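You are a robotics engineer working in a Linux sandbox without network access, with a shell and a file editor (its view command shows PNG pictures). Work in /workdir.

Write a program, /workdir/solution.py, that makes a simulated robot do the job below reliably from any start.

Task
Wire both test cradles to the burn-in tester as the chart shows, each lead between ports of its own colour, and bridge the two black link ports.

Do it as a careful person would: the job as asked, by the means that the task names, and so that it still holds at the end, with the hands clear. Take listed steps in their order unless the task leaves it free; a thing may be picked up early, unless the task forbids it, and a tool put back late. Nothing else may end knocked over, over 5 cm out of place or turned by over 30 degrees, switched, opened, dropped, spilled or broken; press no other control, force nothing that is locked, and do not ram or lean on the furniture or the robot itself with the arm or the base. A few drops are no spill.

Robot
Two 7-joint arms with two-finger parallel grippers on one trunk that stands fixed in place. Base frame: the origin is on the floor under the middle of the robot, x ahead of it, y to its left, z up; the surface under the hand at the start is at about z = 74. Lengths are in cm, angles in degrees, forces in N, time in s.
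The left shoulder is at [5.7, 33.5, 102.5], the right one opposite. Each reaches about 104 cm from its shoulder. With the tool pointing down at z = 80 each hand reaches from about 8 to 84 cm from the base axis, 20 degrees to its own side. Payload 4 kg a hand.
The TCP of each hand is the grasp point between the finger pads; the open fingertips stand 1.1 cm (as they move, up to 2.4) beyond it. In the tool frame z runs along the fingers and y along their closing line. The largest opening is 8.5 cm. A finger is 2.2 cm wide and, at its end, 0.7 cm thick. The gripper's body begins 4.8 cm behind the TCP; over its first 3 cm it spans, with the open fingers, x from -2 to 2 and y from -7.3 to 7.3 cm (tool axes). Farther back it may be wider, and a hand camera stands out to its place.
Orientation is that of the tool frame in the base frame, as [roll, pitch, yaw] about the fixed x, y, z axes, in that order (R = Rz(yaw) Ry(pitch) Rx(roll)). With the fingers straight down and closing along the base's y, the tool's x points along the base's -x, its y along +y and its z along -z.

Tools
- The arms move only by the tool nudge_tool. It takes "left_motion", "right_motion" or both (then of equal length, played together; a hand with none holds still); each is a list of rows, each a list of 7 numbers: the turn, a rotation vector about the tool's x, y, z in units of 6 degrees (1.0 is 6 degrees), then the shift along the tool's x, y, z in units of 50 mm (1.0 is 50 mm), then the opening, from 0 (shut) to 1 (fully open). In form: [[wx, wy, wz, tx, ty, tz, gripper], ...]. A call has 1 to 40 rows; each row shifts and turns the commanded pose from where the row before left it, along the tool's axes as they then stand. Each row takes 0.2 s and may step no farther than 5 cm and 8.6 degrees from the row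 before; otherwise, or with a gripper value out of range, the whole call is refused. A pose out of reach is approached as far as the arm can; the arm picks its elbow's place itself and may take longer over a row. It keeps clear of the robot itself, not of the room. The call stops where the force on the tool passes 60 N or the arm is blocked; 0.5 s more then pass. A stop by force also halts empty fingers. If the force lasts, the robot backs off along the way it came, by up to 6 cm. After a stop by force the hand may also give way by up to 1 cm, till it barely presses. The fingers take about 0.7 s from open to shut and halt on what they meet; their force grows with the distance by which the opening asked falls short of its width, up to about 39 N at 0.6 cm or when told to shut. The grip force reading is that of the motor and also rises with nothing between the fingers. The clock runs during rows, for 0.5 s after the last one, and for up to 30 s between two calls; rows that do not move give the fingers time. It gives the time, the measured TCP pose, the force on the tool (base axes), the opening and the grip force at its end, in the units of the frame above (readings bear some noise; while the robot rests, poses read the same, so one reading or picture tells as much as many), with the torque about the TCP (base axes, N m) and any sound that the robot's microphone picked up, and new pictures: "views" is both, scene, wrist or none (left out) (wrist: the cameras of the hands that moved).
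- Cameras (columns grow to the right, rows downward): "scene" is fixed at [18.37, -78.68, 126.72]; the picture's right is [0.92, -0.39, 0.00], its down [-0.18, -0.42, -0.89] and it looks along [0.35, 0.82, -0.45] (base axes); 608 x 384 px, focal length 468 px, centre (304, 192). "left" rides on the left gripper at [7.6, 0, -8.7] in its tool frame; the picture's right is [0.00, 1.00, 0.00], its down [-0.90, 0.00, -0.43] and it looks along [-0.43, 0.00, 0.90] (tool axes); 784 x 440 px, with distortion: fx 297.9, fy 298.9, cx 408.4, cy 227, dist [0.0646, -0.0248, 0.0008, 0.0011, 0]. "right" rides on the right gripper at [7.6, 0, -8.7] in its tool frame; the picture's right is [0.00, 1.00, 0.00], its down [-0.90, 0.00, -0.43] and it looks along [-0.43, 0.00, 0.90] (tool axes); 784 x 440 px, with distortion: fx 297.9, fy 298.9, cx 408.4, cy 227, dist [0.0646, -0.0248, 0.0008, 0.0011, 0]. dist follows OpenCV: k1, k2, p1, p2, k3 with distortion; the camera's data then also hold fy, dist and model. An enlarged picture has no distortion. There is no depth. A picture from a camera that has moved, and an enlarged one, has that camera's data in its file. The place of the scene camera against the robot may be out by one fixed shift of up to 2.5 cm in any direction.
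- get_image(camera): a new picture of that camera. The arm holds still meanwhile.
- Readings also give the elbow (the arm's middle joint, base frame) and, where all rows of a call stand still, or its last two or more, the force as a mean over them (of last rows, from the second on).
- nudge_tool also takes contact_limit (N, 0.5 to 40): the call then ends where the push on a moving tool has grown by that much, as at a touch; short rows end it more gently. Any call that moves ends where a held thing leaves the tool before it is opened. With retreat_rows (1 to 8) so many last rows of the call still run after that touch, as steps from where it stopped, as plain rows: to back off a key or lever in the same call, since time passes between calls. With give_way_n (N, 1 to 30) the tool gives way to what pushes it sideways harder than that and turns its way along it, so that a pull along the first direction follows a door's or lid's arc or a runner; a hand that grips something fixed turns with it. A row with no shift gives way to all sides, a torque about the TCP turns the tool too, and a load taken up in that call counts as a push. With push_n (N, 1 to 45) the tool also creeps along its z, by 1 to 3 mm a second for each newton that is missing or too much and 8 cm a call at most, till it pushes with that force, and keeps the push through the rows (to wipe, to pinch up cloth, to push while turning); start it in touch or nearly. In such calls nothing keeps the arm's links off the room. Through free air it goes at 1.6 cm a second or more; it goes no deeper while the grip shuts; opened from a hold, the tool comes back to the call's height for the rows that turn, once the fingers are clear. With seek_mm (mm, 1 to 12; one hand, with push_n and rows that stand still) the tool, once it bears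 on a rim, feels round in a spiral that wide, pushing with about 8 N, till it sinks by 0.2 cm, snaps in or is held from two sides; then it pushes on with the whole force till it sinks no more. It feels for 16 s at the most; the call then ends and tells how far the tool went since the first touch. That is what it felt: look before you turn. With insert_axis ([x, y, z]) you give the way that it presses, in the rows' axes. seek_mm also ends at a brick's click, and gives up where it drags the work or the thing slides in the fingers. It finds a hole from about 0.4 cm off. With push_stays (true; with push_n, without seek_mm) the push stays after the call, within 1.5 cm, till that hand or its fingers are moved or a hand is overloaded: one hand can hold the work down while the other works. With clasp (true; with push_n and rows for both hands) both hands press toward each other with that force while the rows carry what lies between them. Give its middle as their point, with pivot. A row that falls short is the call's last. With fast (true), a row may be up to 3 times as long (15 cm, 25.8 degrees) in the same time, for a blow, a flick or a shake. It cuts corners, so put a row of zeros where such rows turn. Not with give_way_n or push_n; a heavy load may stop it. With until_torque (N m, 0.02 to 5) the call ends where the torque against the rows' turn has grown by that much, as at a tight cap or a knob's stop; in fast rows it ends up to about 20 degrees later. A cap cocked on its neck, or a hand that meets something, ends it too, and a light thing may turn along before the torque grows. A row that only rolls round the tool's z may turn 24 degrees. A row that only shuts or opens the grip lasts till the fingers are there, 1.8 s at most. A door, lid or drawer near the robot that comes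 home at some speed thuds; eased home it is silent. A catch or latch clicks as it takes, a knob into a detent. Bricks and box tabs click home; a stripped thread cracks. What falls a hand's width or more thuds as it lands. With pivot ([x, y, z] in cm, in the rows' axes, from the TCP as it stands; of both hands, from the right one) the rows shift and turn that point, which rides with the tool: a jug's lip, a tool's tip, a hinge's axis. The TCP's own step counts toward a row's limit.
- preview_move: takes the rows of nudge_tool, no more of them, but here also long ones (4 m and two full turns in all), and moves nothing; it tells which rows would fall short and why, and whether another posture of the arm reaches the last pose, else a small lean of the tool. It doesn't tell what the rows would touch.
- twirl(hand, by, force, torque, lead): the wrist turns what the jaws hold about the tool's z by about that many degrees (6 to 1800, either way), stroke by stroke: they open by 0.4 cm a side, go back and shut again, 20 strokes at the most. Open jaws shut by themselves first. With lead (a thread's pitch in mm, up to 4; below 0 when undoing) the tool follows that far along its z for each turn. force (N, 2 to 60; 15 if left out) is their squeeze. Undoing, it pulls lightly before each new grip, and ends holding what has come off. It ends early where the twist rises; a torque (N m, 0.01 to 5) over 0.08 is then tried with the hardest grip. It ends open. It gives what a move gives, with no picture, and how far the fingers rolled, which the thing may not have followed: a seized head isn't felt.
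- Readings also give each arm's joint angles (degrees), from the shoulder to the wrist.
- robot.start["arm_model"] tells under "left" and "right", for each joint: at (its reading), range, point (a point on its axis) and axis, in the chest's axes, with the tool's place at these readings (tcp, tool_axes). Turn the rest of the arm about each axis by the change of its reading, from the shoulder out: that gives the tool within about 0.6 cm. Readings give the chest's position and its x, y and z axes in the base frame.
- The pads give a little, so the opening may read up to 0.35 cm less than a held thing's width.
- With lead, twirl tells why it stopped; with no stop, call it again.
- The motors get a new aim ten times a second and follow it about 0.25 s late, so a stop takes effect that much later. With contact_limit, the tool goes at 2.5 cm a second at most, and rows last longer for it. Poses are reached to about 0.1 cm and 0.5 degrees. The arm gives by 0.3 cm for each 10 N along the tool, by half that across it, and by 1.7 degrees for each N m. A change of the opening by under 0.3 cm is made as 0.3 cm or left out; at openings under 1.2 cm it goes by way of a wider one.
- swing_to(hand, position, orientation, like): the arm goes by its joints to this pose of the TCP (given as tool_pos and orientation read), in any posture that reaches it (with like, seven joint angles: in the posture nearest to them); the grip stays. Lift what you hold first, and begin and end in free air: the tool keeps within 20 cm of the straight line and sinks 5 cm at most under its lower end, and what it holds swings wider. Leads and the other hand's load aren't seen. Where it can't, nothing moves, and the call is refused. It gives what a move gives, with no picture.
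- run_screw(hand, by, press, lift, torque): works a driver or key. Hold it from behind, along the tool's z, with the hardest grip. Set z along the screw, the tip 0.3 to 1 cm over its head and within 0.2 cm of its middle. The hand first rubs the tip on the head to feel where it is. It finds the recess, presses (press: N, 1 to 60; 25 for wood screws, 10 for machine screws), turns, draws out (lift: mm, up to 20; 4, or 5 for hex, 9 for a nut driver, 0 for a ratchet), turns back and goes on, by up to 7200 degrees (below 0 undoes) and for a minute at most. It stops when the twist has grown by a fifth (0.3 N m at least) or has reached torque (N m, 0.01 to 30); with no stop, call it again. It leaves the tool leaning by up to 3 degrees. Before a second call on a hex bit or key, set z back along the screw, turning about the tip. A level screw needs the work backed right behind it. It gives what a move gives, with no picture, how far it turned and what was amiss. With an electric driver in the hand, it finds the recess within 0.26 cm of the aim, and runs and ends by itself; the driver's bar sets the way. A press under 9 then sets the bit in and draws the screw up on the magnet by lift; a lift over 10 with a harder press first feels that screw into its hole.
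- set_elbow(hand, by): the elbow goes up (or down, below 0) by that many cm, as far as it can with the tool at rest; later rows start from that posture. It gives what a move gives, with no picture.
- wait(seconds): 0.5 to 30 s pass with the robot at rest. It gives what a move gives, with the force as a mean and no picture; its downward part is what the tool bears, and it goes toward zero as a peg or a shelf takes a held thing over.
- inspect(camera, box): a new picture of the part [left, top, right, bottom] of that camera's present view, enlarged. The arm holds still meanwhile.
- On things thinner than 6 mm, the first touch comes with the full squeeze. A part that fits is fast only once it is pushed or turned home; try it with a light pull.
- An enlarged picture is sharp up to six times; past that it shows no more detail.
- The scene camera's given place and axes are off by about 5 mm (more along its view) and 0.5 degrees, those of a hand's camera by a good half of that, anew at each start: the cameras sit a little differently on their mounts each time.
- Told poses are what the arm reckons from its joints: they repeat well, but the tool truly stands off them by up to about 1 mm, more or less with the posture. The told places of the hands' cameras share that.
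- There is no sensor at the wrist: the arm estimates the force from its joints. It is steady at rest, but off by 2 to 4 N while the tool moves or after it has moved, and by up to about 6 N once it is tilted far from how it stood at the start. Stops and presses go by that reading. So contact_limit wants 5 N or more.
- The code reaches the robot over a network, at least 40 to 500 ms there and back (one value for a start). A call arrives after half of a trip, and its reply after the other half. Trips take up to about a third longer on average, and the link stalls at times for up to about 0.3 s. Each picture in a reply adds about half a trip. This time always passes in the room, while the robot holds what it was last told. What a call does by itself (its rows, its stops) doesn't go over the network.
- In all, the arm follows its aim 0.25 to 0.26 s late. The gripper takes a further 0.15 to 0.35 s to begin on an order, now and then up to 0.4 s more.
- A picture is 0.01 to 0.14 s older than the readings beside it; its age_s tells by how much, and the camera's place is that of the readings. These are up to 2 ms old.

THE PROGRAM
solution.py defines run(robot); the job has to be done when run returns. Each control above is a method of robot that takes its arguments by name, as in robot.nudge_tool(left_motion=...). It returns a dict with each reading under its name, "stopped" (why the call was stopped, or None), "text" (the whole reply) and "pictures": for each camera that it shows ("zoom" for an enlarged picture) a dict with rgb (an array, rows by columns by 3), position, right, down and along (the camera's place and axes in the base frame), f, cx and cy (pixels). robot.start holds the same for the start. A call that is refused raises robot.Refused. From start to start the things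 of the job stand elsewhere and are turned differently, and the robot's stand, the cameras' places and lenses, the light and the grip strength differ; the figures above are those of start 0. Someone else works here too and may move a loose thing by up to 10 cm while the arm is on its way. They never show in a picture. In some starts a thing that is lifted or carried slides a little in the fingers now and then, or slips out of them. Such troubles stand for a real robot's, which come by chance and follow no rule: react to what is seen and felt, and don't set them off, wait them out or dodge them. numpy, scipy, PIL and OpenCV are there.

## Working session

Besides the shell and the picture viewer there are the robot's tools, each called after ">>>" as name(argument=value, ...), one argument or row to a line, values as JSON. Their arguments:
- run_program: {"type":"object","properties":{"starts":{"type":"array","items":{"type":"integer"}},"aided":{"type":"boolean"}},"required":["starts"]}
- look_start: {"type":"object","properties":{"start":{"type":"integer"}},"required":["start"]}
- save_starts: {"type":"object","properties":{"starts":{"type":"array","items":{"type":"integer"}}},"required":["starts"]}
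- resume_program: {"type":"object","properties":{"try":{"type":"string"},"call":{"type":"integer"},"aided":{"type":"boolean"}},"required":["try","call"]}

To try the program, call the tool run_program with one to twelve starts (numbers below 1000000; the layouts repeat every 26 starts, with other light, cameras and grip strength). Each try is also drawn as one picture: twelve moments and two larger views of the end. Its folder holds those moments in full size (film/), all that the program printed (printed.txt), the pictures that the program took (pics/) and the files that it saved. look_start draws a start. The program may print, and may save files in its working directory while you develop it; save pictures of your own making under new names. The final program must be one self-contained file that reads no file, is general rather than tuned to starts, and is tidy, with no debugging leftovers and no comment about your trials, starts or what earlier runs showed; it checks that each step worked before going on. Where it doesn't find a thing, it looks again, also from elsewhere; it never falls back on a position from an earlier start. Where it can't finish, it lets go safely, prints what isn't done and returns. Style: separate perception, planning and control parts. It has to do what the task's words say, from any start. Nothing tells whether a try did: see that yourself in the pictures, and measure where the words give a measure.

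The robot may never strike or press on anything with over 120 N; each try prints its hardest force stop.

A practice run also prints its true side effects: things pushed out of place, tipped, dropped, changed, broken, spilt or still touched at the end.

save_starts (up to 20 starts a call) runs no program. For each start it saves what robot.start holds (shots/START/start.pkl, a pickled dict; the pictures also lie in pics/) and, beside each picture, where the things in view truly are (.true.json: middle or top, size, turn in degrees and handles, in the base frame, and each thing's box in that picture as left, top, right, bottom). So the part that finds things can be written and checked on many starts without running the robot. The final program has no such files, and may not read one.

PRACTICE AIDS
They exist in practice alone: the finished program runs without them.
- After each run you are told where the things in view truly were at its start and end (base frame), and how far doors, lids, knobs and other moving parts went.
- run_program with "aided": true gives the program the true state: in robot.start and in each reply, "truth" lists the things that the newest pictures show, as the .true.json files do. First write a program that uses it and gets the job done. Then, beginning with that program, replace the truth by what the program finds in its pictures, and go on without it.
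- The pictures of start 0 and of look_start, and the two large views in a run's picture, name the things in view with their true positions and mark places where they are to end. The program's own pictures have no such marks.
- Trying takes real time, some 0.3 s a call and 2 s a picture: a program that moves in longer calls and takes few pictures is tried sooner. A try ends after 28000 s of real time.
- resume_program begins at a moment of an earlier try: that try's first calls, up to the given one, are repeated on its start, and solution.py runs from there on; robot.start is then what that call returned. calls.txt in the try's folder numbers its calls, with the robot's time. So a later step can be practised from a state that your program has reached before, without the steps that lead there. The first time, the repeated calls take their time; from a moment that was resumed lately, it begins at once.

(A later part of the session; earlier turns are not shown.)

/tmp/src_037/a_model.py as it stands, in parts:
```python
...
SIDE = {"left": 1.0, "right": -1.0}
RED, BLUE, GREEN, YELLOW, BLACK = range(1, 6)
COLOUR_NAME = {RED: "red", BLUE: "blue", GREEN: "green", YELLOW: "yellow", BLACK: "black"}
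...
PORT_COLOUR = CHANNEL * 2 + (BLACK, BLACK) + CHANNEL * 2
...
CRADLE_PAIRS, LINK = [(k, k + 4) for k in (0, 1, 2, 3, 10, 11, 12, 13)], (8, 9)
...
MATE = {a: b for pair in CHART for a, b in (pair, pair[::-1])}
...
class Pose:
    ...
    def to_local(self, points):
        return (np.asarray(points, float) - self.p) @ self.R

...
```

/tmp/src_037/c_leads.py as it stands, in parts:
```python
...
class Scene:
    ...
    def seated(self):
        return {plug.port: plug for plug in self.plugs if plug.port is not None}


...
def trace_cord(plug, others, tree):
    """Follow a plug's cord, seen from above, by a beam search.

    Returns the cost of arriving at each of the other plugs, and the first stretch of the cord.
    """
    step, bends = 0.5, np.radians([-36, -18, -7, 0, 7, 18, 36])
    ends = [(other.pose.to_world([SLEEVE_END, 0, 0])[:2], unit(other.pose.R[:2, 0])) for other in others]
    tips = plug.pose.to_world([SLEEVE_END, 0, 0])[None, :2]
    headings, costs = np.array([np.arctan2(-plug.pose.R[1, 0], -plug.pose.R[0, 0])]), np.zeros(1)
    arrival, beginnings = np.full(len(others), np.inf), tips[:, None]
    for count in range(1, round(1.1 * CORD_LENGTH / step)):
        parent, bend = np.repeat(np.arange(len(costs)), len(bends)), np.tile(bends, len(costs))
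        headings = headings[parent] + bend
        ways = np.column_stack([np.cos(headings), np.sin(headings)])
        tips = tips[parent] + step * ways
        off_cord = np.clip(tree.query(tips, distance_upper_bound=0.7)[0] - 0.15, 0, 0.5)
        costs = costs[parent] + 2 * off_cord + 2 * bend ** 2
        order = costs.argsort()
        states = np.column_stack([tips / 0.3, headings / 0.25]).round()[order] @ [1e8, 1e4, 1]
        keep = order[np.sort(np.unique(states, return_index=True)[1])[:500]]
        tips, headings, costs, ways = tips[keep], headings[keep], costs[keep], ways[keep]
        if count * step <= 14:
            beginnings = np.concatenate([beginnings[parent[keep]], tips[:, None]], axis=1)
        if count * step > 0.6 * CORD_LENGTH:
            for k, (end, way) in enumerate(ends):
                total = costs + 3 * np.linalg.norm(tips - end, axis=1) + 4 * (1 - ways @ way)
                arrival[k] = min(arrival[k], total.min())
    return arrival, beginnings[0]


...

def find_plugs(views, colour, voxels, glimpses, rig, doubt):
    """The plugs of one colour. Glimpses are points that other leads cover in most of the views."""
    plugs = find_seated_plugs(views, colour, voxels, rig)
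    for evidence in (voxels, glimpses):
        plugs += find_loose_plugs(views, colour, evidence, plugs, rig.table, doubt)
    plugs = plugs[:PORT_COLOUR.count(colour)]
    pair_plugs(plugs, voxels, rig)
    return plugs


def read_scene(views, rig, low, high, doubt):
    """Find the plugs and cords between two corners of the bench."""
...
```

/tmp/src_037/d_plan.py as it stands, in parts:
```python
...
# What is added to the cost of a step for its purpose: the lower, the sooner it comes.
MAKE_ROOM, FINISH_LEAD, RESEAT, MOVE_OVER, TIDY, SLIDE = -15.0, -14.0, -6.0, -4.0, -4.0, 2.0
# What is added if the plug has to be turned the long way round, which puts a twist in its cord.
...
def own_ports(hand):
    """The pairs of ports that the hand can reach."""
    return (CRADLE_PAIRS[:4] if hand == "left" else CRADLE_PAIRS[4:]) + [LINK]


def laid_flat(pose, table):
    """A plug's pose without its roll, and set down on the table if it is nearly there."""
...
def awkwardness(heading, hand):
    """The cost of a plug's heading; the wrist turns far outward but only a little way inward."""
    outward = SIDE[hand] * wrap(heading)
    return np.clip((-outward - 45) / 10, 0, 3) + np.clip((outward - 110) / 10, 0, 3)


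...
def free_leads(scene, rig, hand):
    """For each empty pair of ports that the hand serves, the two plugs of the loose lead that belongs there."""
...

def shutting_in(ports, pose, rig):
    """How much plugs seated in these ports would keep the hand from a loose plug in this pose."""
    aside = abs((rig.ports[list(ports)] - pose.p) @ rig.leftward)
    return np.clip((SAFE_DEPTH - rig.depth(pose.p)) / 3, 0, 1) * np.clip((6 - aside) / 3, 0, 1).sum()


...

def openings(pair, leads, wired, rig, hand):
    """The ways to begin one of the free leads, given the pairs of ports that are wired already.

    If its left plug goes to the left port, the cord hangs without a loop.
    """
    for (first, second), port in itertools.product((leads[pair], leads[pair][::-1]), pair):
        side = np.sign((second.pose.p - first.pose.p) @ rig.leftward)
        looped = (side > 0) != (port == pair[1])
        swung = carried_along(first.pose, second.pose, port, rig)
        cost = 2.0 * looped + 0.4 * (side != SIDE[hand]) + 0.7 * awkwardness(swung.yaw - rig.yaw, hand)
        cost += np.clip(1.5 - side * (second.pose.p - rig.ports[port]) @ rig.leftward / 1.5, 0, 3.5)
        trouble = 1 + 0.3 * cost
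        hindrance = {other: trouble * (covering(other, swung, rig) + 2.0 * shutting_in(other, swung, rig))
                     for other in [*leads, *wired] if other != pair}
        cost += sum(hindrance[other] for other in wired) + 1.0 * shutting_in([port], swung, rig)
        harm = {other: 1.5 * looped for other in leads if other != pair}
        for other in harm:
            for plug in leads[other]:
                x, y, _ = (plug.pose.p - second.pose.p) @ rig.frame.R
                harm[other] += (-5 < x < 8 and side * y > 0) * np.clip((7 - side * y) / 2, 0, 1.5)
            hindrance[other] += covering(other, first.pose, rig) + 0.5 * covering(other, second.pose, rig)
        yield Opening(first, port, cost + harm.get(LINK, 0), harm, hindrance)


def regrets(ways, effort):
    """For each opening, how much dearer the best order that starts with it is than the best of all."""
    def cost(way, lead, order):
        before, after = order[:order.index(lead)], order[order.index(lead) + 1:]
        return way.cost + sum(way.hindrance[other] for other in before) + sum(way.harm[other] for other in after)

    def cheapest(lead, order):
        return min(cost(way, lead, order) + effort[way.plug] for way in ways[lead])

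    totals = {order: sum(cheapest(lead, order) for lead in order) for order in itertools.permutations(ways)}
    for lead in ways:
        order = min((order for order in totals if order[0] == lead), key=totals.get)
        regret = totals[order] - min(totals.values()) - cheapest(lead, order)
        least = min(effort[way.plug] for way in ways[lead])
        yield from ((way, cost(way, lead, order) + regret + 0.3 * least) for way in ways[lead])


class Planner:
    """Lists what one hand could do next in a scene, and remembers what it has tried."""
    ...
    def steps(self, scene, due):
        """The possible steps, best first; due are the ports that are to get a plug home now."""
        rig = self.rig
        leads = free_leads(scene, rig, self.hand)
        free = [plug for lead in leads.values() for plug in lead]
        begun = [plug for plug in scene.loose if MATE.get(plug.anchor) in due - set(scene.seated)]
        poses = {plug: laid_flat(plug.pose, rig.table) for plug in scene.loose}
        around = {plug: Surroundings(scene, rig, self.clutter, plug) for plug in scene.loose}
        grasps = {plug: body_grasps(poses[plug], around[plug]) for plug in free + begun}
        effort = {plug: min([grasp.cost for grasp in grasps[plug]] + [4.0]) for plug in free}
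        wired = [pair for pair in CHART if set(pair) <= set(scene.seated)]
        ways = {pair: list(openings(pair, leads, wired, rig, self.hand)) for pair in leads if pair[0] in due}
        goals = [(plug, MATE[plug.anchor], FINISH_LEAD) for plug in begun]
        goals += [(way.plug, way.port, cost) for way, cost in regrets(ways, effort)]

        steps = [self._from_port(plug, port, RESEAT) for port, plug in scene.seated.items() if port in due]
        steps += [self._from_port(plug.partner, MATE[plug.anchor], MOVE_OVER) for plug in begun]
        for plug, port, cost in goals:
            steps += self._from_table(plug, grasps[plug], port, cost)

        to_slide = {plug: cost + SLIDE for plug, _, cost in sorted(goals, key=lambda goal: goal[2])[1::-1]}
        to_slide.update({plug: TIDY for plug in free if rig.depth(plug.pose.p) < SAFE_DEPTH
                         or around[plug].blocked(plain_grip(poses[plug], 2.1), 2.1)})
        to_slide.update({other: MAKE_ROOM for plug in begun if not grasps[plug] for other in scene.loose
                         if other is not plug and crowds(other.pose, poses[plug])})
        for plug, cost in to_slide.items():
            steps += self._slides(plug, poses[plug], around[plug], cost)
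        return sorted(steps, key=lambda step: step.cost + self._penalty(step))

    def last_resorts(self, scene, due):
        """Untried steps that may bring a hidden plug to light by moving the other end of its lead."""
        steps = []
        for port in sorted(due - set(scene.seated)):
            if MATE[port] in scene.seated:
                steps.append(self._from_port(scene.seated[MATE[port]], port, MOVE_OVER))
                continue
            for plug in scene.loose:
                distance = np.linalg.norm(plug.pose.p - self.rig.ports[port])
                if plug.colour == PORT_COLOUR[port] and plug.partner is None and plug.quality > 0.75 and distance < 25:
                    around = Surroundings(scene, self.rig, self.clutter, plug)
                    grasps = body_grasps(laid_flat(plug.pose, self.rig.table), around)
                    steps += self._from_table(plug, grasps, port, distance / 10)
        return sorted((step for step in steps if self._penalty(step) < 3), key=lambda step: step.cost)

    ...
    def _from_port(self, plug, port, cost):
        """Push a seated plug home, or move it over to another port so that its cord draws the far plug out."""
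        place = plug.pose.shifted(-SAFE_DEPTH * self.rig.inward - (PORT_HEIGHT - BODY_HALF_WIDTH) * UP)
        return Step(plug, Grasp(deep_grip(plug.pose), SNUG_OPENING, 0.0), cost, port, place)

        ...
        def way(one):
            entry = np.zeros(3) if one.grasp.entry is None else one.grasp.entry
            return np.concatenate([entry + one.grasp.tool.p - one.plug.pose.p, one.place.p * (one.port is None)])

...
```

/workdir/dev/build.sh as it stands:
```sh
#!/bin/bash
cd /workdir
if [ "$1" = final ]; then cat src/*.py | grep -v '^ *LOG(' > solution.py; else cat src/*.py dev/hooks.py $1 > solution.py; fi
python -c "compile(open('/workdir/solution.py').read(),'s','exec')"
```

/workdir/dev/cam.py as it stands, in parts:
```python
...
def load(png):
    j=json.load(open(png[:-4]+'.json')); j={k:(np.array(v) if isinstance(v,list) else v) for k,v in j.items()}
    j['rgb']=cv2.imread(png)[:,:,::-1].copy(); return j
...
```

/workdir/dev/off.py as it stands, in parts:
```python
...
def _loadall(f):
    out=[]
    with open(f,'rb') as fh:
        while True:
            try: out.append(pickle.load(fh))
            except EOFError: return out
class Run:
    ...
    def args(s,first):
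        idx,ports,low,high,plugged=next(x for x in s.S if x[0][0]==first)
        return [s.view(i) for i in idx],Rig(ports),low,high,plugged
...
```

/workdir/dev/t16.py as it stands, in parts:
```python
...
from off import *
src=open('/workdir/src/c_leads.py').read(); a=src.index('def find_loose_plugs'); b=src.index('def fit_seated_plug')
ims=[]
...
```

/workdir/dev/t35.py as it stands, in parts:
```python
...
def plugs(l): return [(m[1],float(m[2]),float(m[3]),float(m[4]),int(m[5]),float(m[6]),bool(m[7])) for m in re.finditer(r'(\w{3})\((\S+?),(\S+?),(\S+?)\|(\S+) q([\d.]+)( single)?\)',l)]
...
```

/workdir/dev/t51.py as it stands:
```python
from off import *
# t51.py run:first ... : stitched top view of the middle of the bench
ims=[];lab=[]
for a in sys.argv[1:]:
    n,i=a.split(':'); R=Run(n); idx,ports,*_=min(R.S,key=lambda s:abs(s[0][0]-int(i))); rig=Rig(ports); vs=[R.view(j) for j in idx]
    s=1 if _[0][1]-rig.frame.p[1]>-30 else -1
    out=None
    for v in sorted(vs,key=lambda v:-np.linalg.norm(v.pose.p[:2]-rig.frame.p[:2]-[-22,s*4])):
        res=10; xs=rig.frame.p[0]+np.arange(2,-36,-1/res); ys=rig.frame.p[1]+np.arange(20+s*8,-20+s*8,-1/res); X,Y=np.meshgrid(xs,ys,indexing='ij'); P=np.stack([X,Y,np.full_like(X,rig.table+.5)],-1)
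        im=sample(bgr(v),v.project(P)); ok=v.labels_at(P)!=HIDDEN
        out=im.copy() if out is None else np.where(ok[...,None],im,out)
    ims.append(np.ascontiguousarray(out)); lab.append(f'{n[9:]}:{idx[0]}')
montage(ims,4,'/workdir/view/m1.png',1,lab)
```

```bash
cd /workdir; sed -i 's/if count \* step <= 14:/if count * step <= CORD_LENGTH \/ 2:/' src/c_leads.py; cd dev; cat > t52.py <<'E'
from off import *
import multiprocessing as mp
def one(n):
    R=Run(n); out=[]
    firsts={}
    for idx,ports,low,high,_ in R.S:
        h='L' if low[1]-np.mean(ports,0)[1]>-30 else 'R'; firsts.setdefault(h,idx[0])
    for h,f in firsts.items():
        a=R.args(f); sc=read_scene(*a)
        out.append((n,h,f,[(p.colour,p.port,a[1].frame.to_local(p.pose.p),p.cord) for p in sc.plugs if p.cord is not None]))
    return out
seen={}
for d in sorted(glob.glob('/workdir/runs/02[56]*')+glob.glob('/workdir/runs/03[067]*'),reverse=True):
    seen.setdefault(int(d.split('start')[-1])%26,d.split('/')[-1])
with mp.Pool(2) as p: res=sum(p.map(one,[seen[k] for k in sorted(seen)]),[])
pickle.dump(res,open('/tmp/cords.pkl','wb'))
E
time OMP_NUM_THREADS=1 python t52.py; cat > t53.py <<'E'
from off import *
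from scipy.spatial.distance import cdist
def fine(c): 
    t=np.arange(0,len(c)-1,0.2); return np.column_stack([np.interp(t,np.arange(len(c)),c[:,k]) for k in (0,1)])
for n,h,f,P in pickle.load(open('/tmp/cords.pkl','rb')):
    s=[]
    for a,b in itertools.combinations(P,2):
        if a[0]==b[0] or a[1] is not None or b[1] is not None: continue
        D=cdist(fine(a[3]),fine(b[3])); i,j=np.unravel_index(D.argmin(),D.shape)
        if D.min()<0.6: s.append('%s%+.0f/%s%+.0f %.2f@%.0f'%(COLOUR_NAME[a[0]][:3],a[2][1],COLOUR_NAME[b[0]][:3],b[2][1],D.min(),i/10))
    if s: print(int(n.split('start')[1])%26,h,' | '.join(s))
E
python t53.py
```

```text
0 L red+21/yel+18 0.04@15 | blu-10/yel-14 0.02@15
0 R red-22/yel-19 0.04@8 | red-22/yel-14 0.43@19 | red-25/yel-19 0.06@16 | blu-10/yel-14 0.01@11
2 L blu-6/bla-1 0.04@14 | blu-10/bla-1 0.24@19
2 R red-21/yel-20 0.28@0 | red-21/yel-16 0.04@8
3 L red+24/gre+31 0.17@10 | red+24/gre+35 0.56@11 | blu+6/bla+2 0.23@12
4 L blu+10/yel+11 0.10@6 | blu-10/yel-15 0.02@10
4 R blu-10/yel-14 0.32@14
5 L red+21/gre+34 0.53@19 | red+25/gre+34 0.03@17 | red+25/gre+30 0.04@17 | blu-5/bla-2 0.03@16 | blu-9/bla-2 0.47@19
5 R blu-9/bla-2 0.37@19 | blu-5/bla-2 0.02@11
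6 L blu-10/yel-14 0.02@13
6 R red-26/gre-30 0.38@13 | blu-10/yel-14 0.26@12
7 L red+22/yel+17 0.07@14
8 L red+20/yel+14 0.03@6 | red+20/yel+17 0.02@7 | red+16/yel+14 0.03@3
9 L blu+6/bla+3 0.01@11 | blu-9/yel-14 0.02@5
9 R red-25/gre-23 0.02@8 | red-25/gre-27 0.07@8 | blu-9/yel-17 0.04@10 | blu-9/yel-14 0.03@6
10 L red+26/gre+31 0.02@12 | blu-6/bla-6 0.41@7 | blu-10/yel-12 0.30@5
11 L red+22/yel+17 0.38@13
11 R red-26/yel-26 0.03@7 | red-26/yel-22 0.02@6
12 L red+22/gre+21 0.01@6 | red+22/gre+26 0.06@7 | blu+6/yel+13 0.05@17 | blu-6/bla-2 0.02@13 | blu+9/yel+13 0.02@10
12 R blu-5/bla-2 0.20@16 | blu-9/bla-2 0.22@19
13 L blu+12/yel+14 0.01@7 | blu+12/yel+10 0.02@7 | blu-10/yel-14 0.08@14
14 L blu+5/bla+1 0.03@4 | blu+9/bla+1 0.06@9 | blu+9/bla+5 0.00@2
15 L red+21/yel+18 0.37@14
15 R blu-10/yel-14 0.52@14
16 L red+21/yel+18 0.01@13 | blu-10/yel-14 0.05@15
18 R red-25/yel-27 0.25@4 | red-25/yel-23 0.01@3
19 R red-26/gre-30 0.02@13
20 L blu-10/yel-14 0.01@13 | blu+8/yel+9 0.02@9
20 R blu-10/yel-14 0.56@14
21 L red+21/yel+9 0.44@11
22 R red-21/gre-36 0.05@10 | red-21/gre-33 0.54@10 | red-25/gre-36 0.02@10 | red-25/gre-33 0.04@4 | blu-10/bla+3 0.60@19 | blu-6/bla+0 0.06@14
24 L red+25/gre+30 0.21@4 | blu-10/yel-14 0.40@10 | blu+9/yel+15 0.02@3 | blu+9/yel+19 0.04@10 | blu+4/yel+15 0.03@7 | blu+4/yel+19 0.04@11
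24 R red-22/yel-17 0.03@14
25 L blu-10/yel-14 0.00@16 | blu+10/yel+14 0.09@15
25 R red-25/yel-18 0.02@16 | red-21/yel-14 0.56@14
real	5m31.123s
user	9m59.035s
sys	0m12.041s
```

```bash
cd /workdir/dev; python t51.py 037_start248:9 037_start248:51 037_start248:69 037_start248:78 037_start248:87 037_start248:254 036_start165:9 036_start165:45
```

```text
(no output)
```

View /workdir/view/m1.png

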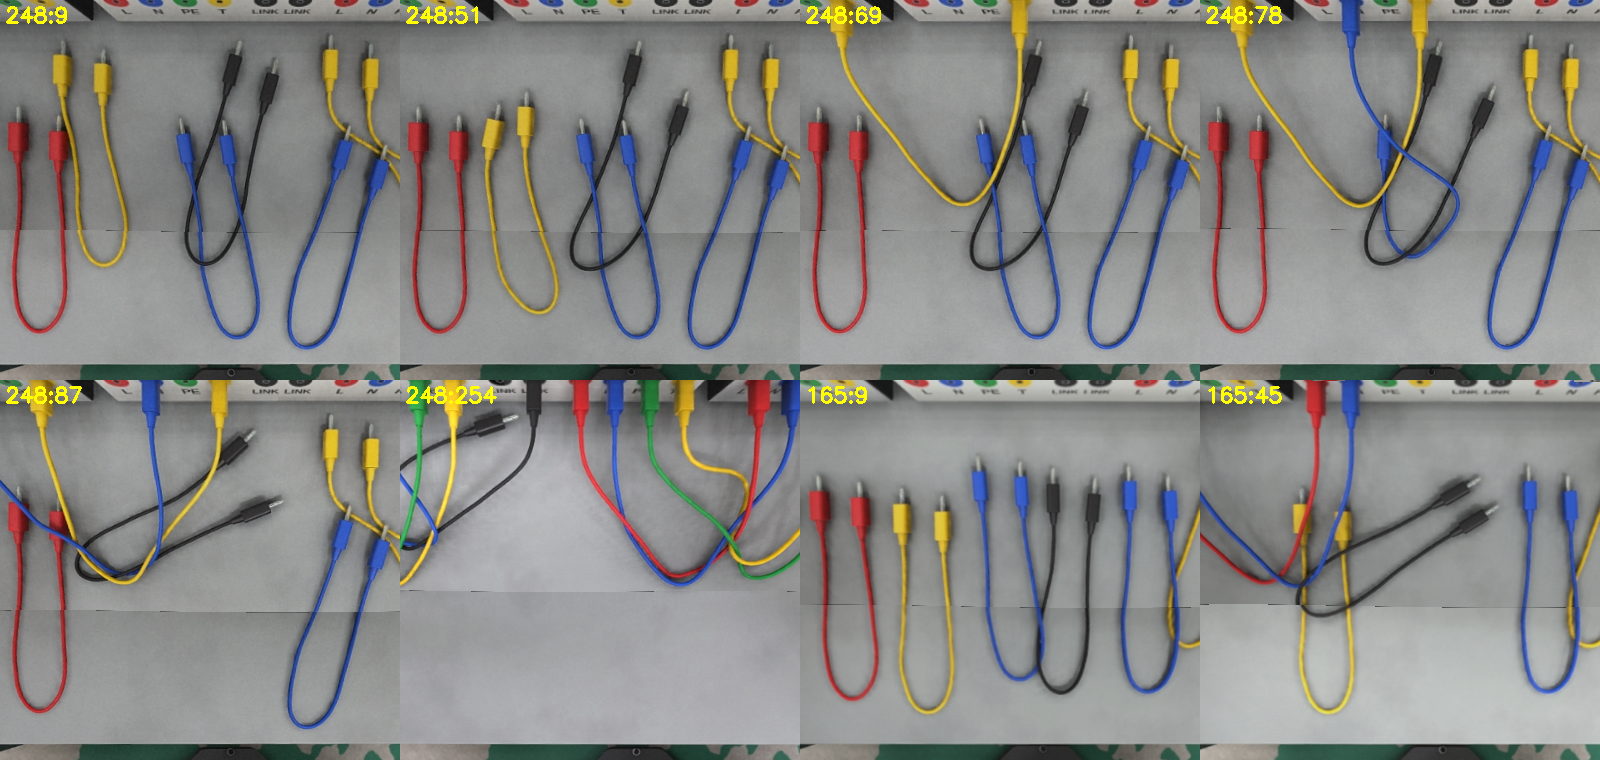

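```bash
cd /workdir; python - <<'E'
import pickle,numpy as np
rows=pickle.load(open('/tmp/rows.pkl','rb'))
P={'red':[30,14.5,-5.5,-21],'blu':[27,11.5,-8.5,-24],'gre':[24,8.5,-11.5,-27],'yel':[21,5.5,-14.5,-30],'bla':[1.5,-1.5]}
for c in P:
    print(c,sorted({(int(min(abs(r[5]-p) for p in P[c])),r[6]) for r in rows if r[3]==c and min(abs(r[5]-p) for p in P[c])>19})[-40:])
E
python - <<'E'
import re
p='/workdir/src/c_leads.py'; s=open(p).read()
s=s.replace('''def find_plugs(views, colour, voxels, glimpses, rig, doubt):''','''def is_credible(plug, rig):
    """Far from the ports of its colour, where other things stand, only a clear sight counts as a plug."""
    ports = rig.ports[np.array(PORT_COLOUR) == plug.colour]
    return plug.quality > 0.72 or abs((ports - plug.pose.p) @ rig.leftward).min() < 24


def find_plugs(views, colour, voxels, glimpses, rig, doubt):''')
s=s.replace("    plugs = plugs[:PORT_COLOUR.count(colour)]","    plugs = [plug for plug in plugs if is_credible(plug, rig)][:PORT_COLOUR.count(colour)]")
s=s.replace("Returns the cost of arriving at each of the other plugs, and the first stretch of the cord.","Returns the cost of arriving at each of the other plugs, and the plug's half of the cord.")
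open(p,'w').write(s)

p='/workdir/src/d_plan.py'; s=open(p).read()
s=s.replace("MAKE_ROOM, FINISH_LEAD, RESEAT, MOVE_OVER, TIDY, SLIDE = -15.0, -14.0, -6.0, -4.0, -4.0, 2.0",
"MAKE_ROOM, FINISH_LEAD, RESEAT, SECURE, MOVE_OVER, TIDY, SLIDE = -15.0, -14.0, -6.0, -5.0, -4.0, -4.0, 2.0")
s=s.replace('''def shutting_in(ports, pose, rig):''','''def crossing_link(leads, scene):
    """The free leads whose cords cross that of the link, and so may be hooked in it."""
    link = [plug.cord for plug in scene.plugs if plug.colour == BLACK and plug.partner]
    tree = cKDTree(np.vstack(link + [np.zeros((0, 2))]))
    return [pair for pair, lead in leads.items()
            if pair != LINK and min(tree.query(plug.cord)[0].min() for plug in lead) < 0.3]


def shutting_in(ports, pose, rig):''')
s=s.replace('''def openings(pair, leads, wired, rig, hand):
    """The ways to begin one of the free leads, given the pairs of ports that are wired already.

    If its left plug goes to the left port, the cord hangs without a loop.
    """''','''def openings(pair, leads, wired, hooked, rig, hand):
    """The ways to begin one of the free leads, given the pairs of ports that are wired already.

    If its left plug goes to the left port, the cord hangs without a loop. A lead that is hooked in
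    the link is begun with its inner plug, which would otherwise be drawn into the hook.
    """''')
s=s.replace("cost = 2.0 * looped + 0.4 * (side != SIDE[hand]) + 0.7 * awkwardness(swung.yaw - rig.yaw, hand)",
"cost = 2.0 * looped + 0.7 * awkwardness(swung.yaw - rig.yaw, hand)\n        cost += (0.4 + 5.0 * hooked) * (side != SIDE[hand])")
s=s.replace('''        poses = {plug: laid_flat(plug.pose, rig.table) for plug in scene.loose}
''','''        waiting = [plug for plug in scene.loose if plug.anchor in LINK and plug not in begun]
        poses = {plug: laid_flat(plug.pose, rig.table) for plug in scene.loose}
''')
s=s.replace('''        ways = {pair: list(openings(pair, leads, wired, rig, self.hand)) for pair in leads if pair[0] in due}
''','''        hooked = crossing_link(leads, scene)
        ways = {pair: list(openings(pair, leads, wired, pair in hooked, rig, self.hand))
                for pair in leads if pair[0] in due}
''')
s=s.replace('''        goals += [(way.plug, way.port, cost) for way, cost in regrets(ways, effort)]
''','''        goals += [(way.plug, way.port, cost) for way, cost in regrets(ways, effort)]
        if hooked and LINK in leads:
            goals.append(securing(leads[LINK], rig, self.hand))
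''')
s=s.replace('''        steps += [self._from_port(plug.partner, MATE[plug.anchor], MOVE_OVER) for plug in begun]
''','''        steps += [self._from_port(plug.partner, MATE[plug.anchor], MOVE_OVER) for plug in begun if plug.colour != BLACK]
''')
s=s.replace("to_slide.update({plug: TIDY for plug in free if rig.depth","to_slide.update({plug: TIDY for plug in free + waiting if rig.depth")
s=s.replace('''            if MATE[port] in scene.seated:
                steps.append(self._from_port(scene.seated[MATE[port]], port, MOVE_OVER))
                continue
''','''            if MATE[port] in scene.seated:
                steps += [self._from_port(scene.seated[MATE[port]], port, MOVE_OVER)] * (port not in LINK)
                continue
''')
s=s.replace('''def regrets(ways, effort):''','''def securing(link, rig, hand):
    """The goal of seating the link's plug on the hand's side, so that a lead hooked in it cannot drag it away."""
    return max(link, key=lambda plug: SIDE[hand] * plug.pose.p @ rig.leftward), LINK[hand == "right"], SECURE


def regrets(ways, effort):''')
open(p,'w').write(s)
E
cd dev; cat > t54.py <<'E'
from off import *
from off import _loadall
# t54.py run:first ... : best steps overall
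for a in sys.argv[1:]:
    n,i=a.split(':'); R=Run(n); args=R.args(int(i)); sc=read_scene(*args); rig=args[1]
    _,clutter,due,hand=next(p for p in _loadall(f'/workdir/runs/{n}/plans.pkl') if p[0]==int(i)+6)
    if n<'037': due=set(np.ravel(own_ports(hand)[:4]).tolist())-set(sc.seated)
    steps=Planner(rig,clutter,hand).steps(sc,due); print(a,crossing_link(free_leads(sc,rig,hand),sc),' '.join('%s(%.1f,%.1f|%d)'%(COLOUR_NAME[p.colour][:3],*p.pose.p[:2],p.pose.yaw) for p in sc.loose if p.colour in (BLUE,BLACK))); seen=set()
    for s in steps:
        k=(s.plug,s.port)
        if k in seen: continue
        seen.add(k); print('   ',COLOUR_NAME[s.plug.colour],s.plug.pose.p[:2],'port',s.port,'cost %.1f g %.1f'%(s.cost,s.grasp.cost),'entry',s.grasp.entry,'place',s.place.p[:2],'TOW' if s.grasp.tow is not None else '')
        if len(seen)>4: break
E
(python t54.py 037_start213:125 037_start213:149 036_start165:9 > /tmp/a.txt &  python t54.py 037_start248:9 037_start248:51 037_start213:417 > /tmp/b.txt; wait); cat /tmp/a.txt /tmp/b.txt
```

```text
red []
blu [(26, 0.44), (26, 0.47), (26, 0.48), (26, 0.49), (26, 0.52), (26, 0.53), (26, 0.54), (26, 0.55), (28, 0.45), (28, 0.48), (29, 0.4), (29, 0.41)]
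gre []
yel []
bla [(20, 0.47), (20, 0.48), (20, 0.51), (20, 0.55), (20, 0.59), (20, 0.62), (20, 0.64), (20, 0.65), (20, 0.69), (21, 0.5), (21, 0.52), (21, 0.56), (21, 0.6), (21, 0.61), (21, 0.64), (21, 0.66), (21, 0.69), (21, 0.71), (22, 0.55), (22, 0.56), (22, 0.62), (22, 0.63), (22, 0.65), (22, 0.69), (23, 0.7), (24, 0.6), (25, 0.89), (36, 0.36), (36, 0.37), (36, 0.41), (36, 0.44), (36, 0.57), (37, 0.44), (48, 0.51), (48, 0.61), (49, 0.55), (49, 0.61), (50, 0.57), (50, 0.59), (51, 0.62)]
037_start213:125 [(11, 15)] blu(54.7,-5.8|-5) blu(55.7,-2.0|-5) bla(52.9,1.7|2) bla(53.6,5.7|5)
    black [52.91  1.7 ] port 9 cost -5.0 g 0.0 entry None place [50.91  1.63] 
    yellow [56.35 -9.48] port None cost -2.7 g 0.0 entry None place [53.87 -9.21] 
    black [52.91  1.7 ] port None cost -2.7 g 0.0 entry None place [51.59  2.4 ] 
    blue [55.72 -1.95] port 11 cost 0.0 g 0.0 entry None place [53.73 -1.76] 
    red [ 51.59 -18.18] port 10 cost 1.0 g 0.0 entry None place [ 49.63 -18.62] 
037_start213:149 [(11, 15)] blu(54.7,-5.9|-6) blu(55.7,-2.0|-5) bla(52.9,1.7|2) bla(53.6,5.7|5)
    black [52.91  1.71] port 9 cost -5.0 g 0.0 entry None place [50.91  1.63] 
    black [52.91  1.71] port None cost -2.6 g 0.0 entry None place [51.58  2.41] 
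    blue [55.72 -1.95] port 11 cost 0.0 g 0.0 entry None place [53.73 -1.76] 
    red [ 51.58 -18.17] port 10 cost 1.1 g 0.3 entry None place [ 49.63 -18.62] 
    blue [54.69 -5.86] port 15 cost 1.5 g 0.0 entry None place [52.7  -5.64] 
036_start165:9 [(1, 5)] blu(60.5,19.3|3) blu(60.1,8.6|0) blu(59.1,4.6|3) blu(61.0,23.4|4) bla(59.8,16.2|0) bla(58.9,12.2|-4)
    black [59.83 16.17] port 8 cost -5.0 g 0.0 entry None place [57.83 16.14] 
    black [59.83 16.17] port None cost -2.7 g 0.0 entry None place [58.54 15.4 ] 
    yellow [57.1  27.16] port 7 cost 0.0 g 0.0 entry None place [55.1  27.13] 
    blue [60.45 19.32] port 5 cost 0.5 g 0.0 entry None place [58.45 19.2 ] 
    yellow [57.82 31.19] port 3 cost 0.5 g 0.0 entry None place [55.82 31.16] 
037_start248:9 [(1, 5)] blu(56.7,13.7|9) blu(56.9,17.9|10) blu(56.2,2.4|-16) blu(54.3,-1.2|-16) bla(62.8,9.6|-15) bla(64.7,13.3|-15)
    black [64.68 13.29] port 8 cost -5.0 g 0.0 entry None place [62.75 13.83] 
    yellow [63.75 26.1 ] port None cost -2.8 g 0.0 entry None place [58.49 23.22] 
    black [62.84  9.64] port None cost -2.7 g 0.1 entry None place [57.04  8.12] 
    green [61.34 42.58] port None cost -2.7 g 0.0 entry None place [60.01 41.89] 
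    black [64.68 13.29] port None cost -2.2 g 0.1 entry None place [58.62  7.33] 
037_start248:51 [(1, 5)] blu(56.9,17.9|10) blu(56.7,13.7|9) blu(56.3,2.4|-16) blu(54.3,-1.2|-16) bla(64.6,13.3|-14) bla(59.7,8.7|-17)
    black [64.65 13.29] port 8 cost -5.0 g 0.0 entry None place [62.71 13.79] 
    black [64.65 13.29] port None cost -0.3 g 0.1 entry None place [62.89 11.5 ] 
    yellow [58.34 27.07] port 3 cost 0.1 g 0.4 entry None place [56.38 27.48] 
    blue [56.73 13.69] port 5 cost 0.4 g 1.6 entry [-1.18 -0.2   0.  ] place [55.54 13.49] 
    yellow [59.56 23.86] port 7 cost 0.5 g 0.2 entry None place [57.56 23.93] 
037_start213:417 [] bla(52.7,6.2|85) bla(61.1,-19.4|-54)
    black [ 61.1  -19.41] port None cost 4.7 g 3.7 entry [0.46 2.96 0.  ] place [ 52.65 -20.33] TOW
    black [52.69  6.23] port 8 cost 7.0 g 1.2 entry None place [52.53  4.24] 
    black [52.69  6.23] port 9 cost 16.3 g 1.2 entry None place [52.53  4.24] 
```

```bash
cd /workdir; dev/build.sh; rm -rf /tmp/src_038; cp -r src /tmp/src_038; awk 'length>120 && !/LOG\(/ {print FILENAME": "FNR}' src/*.py
```

```text
(no output)
```

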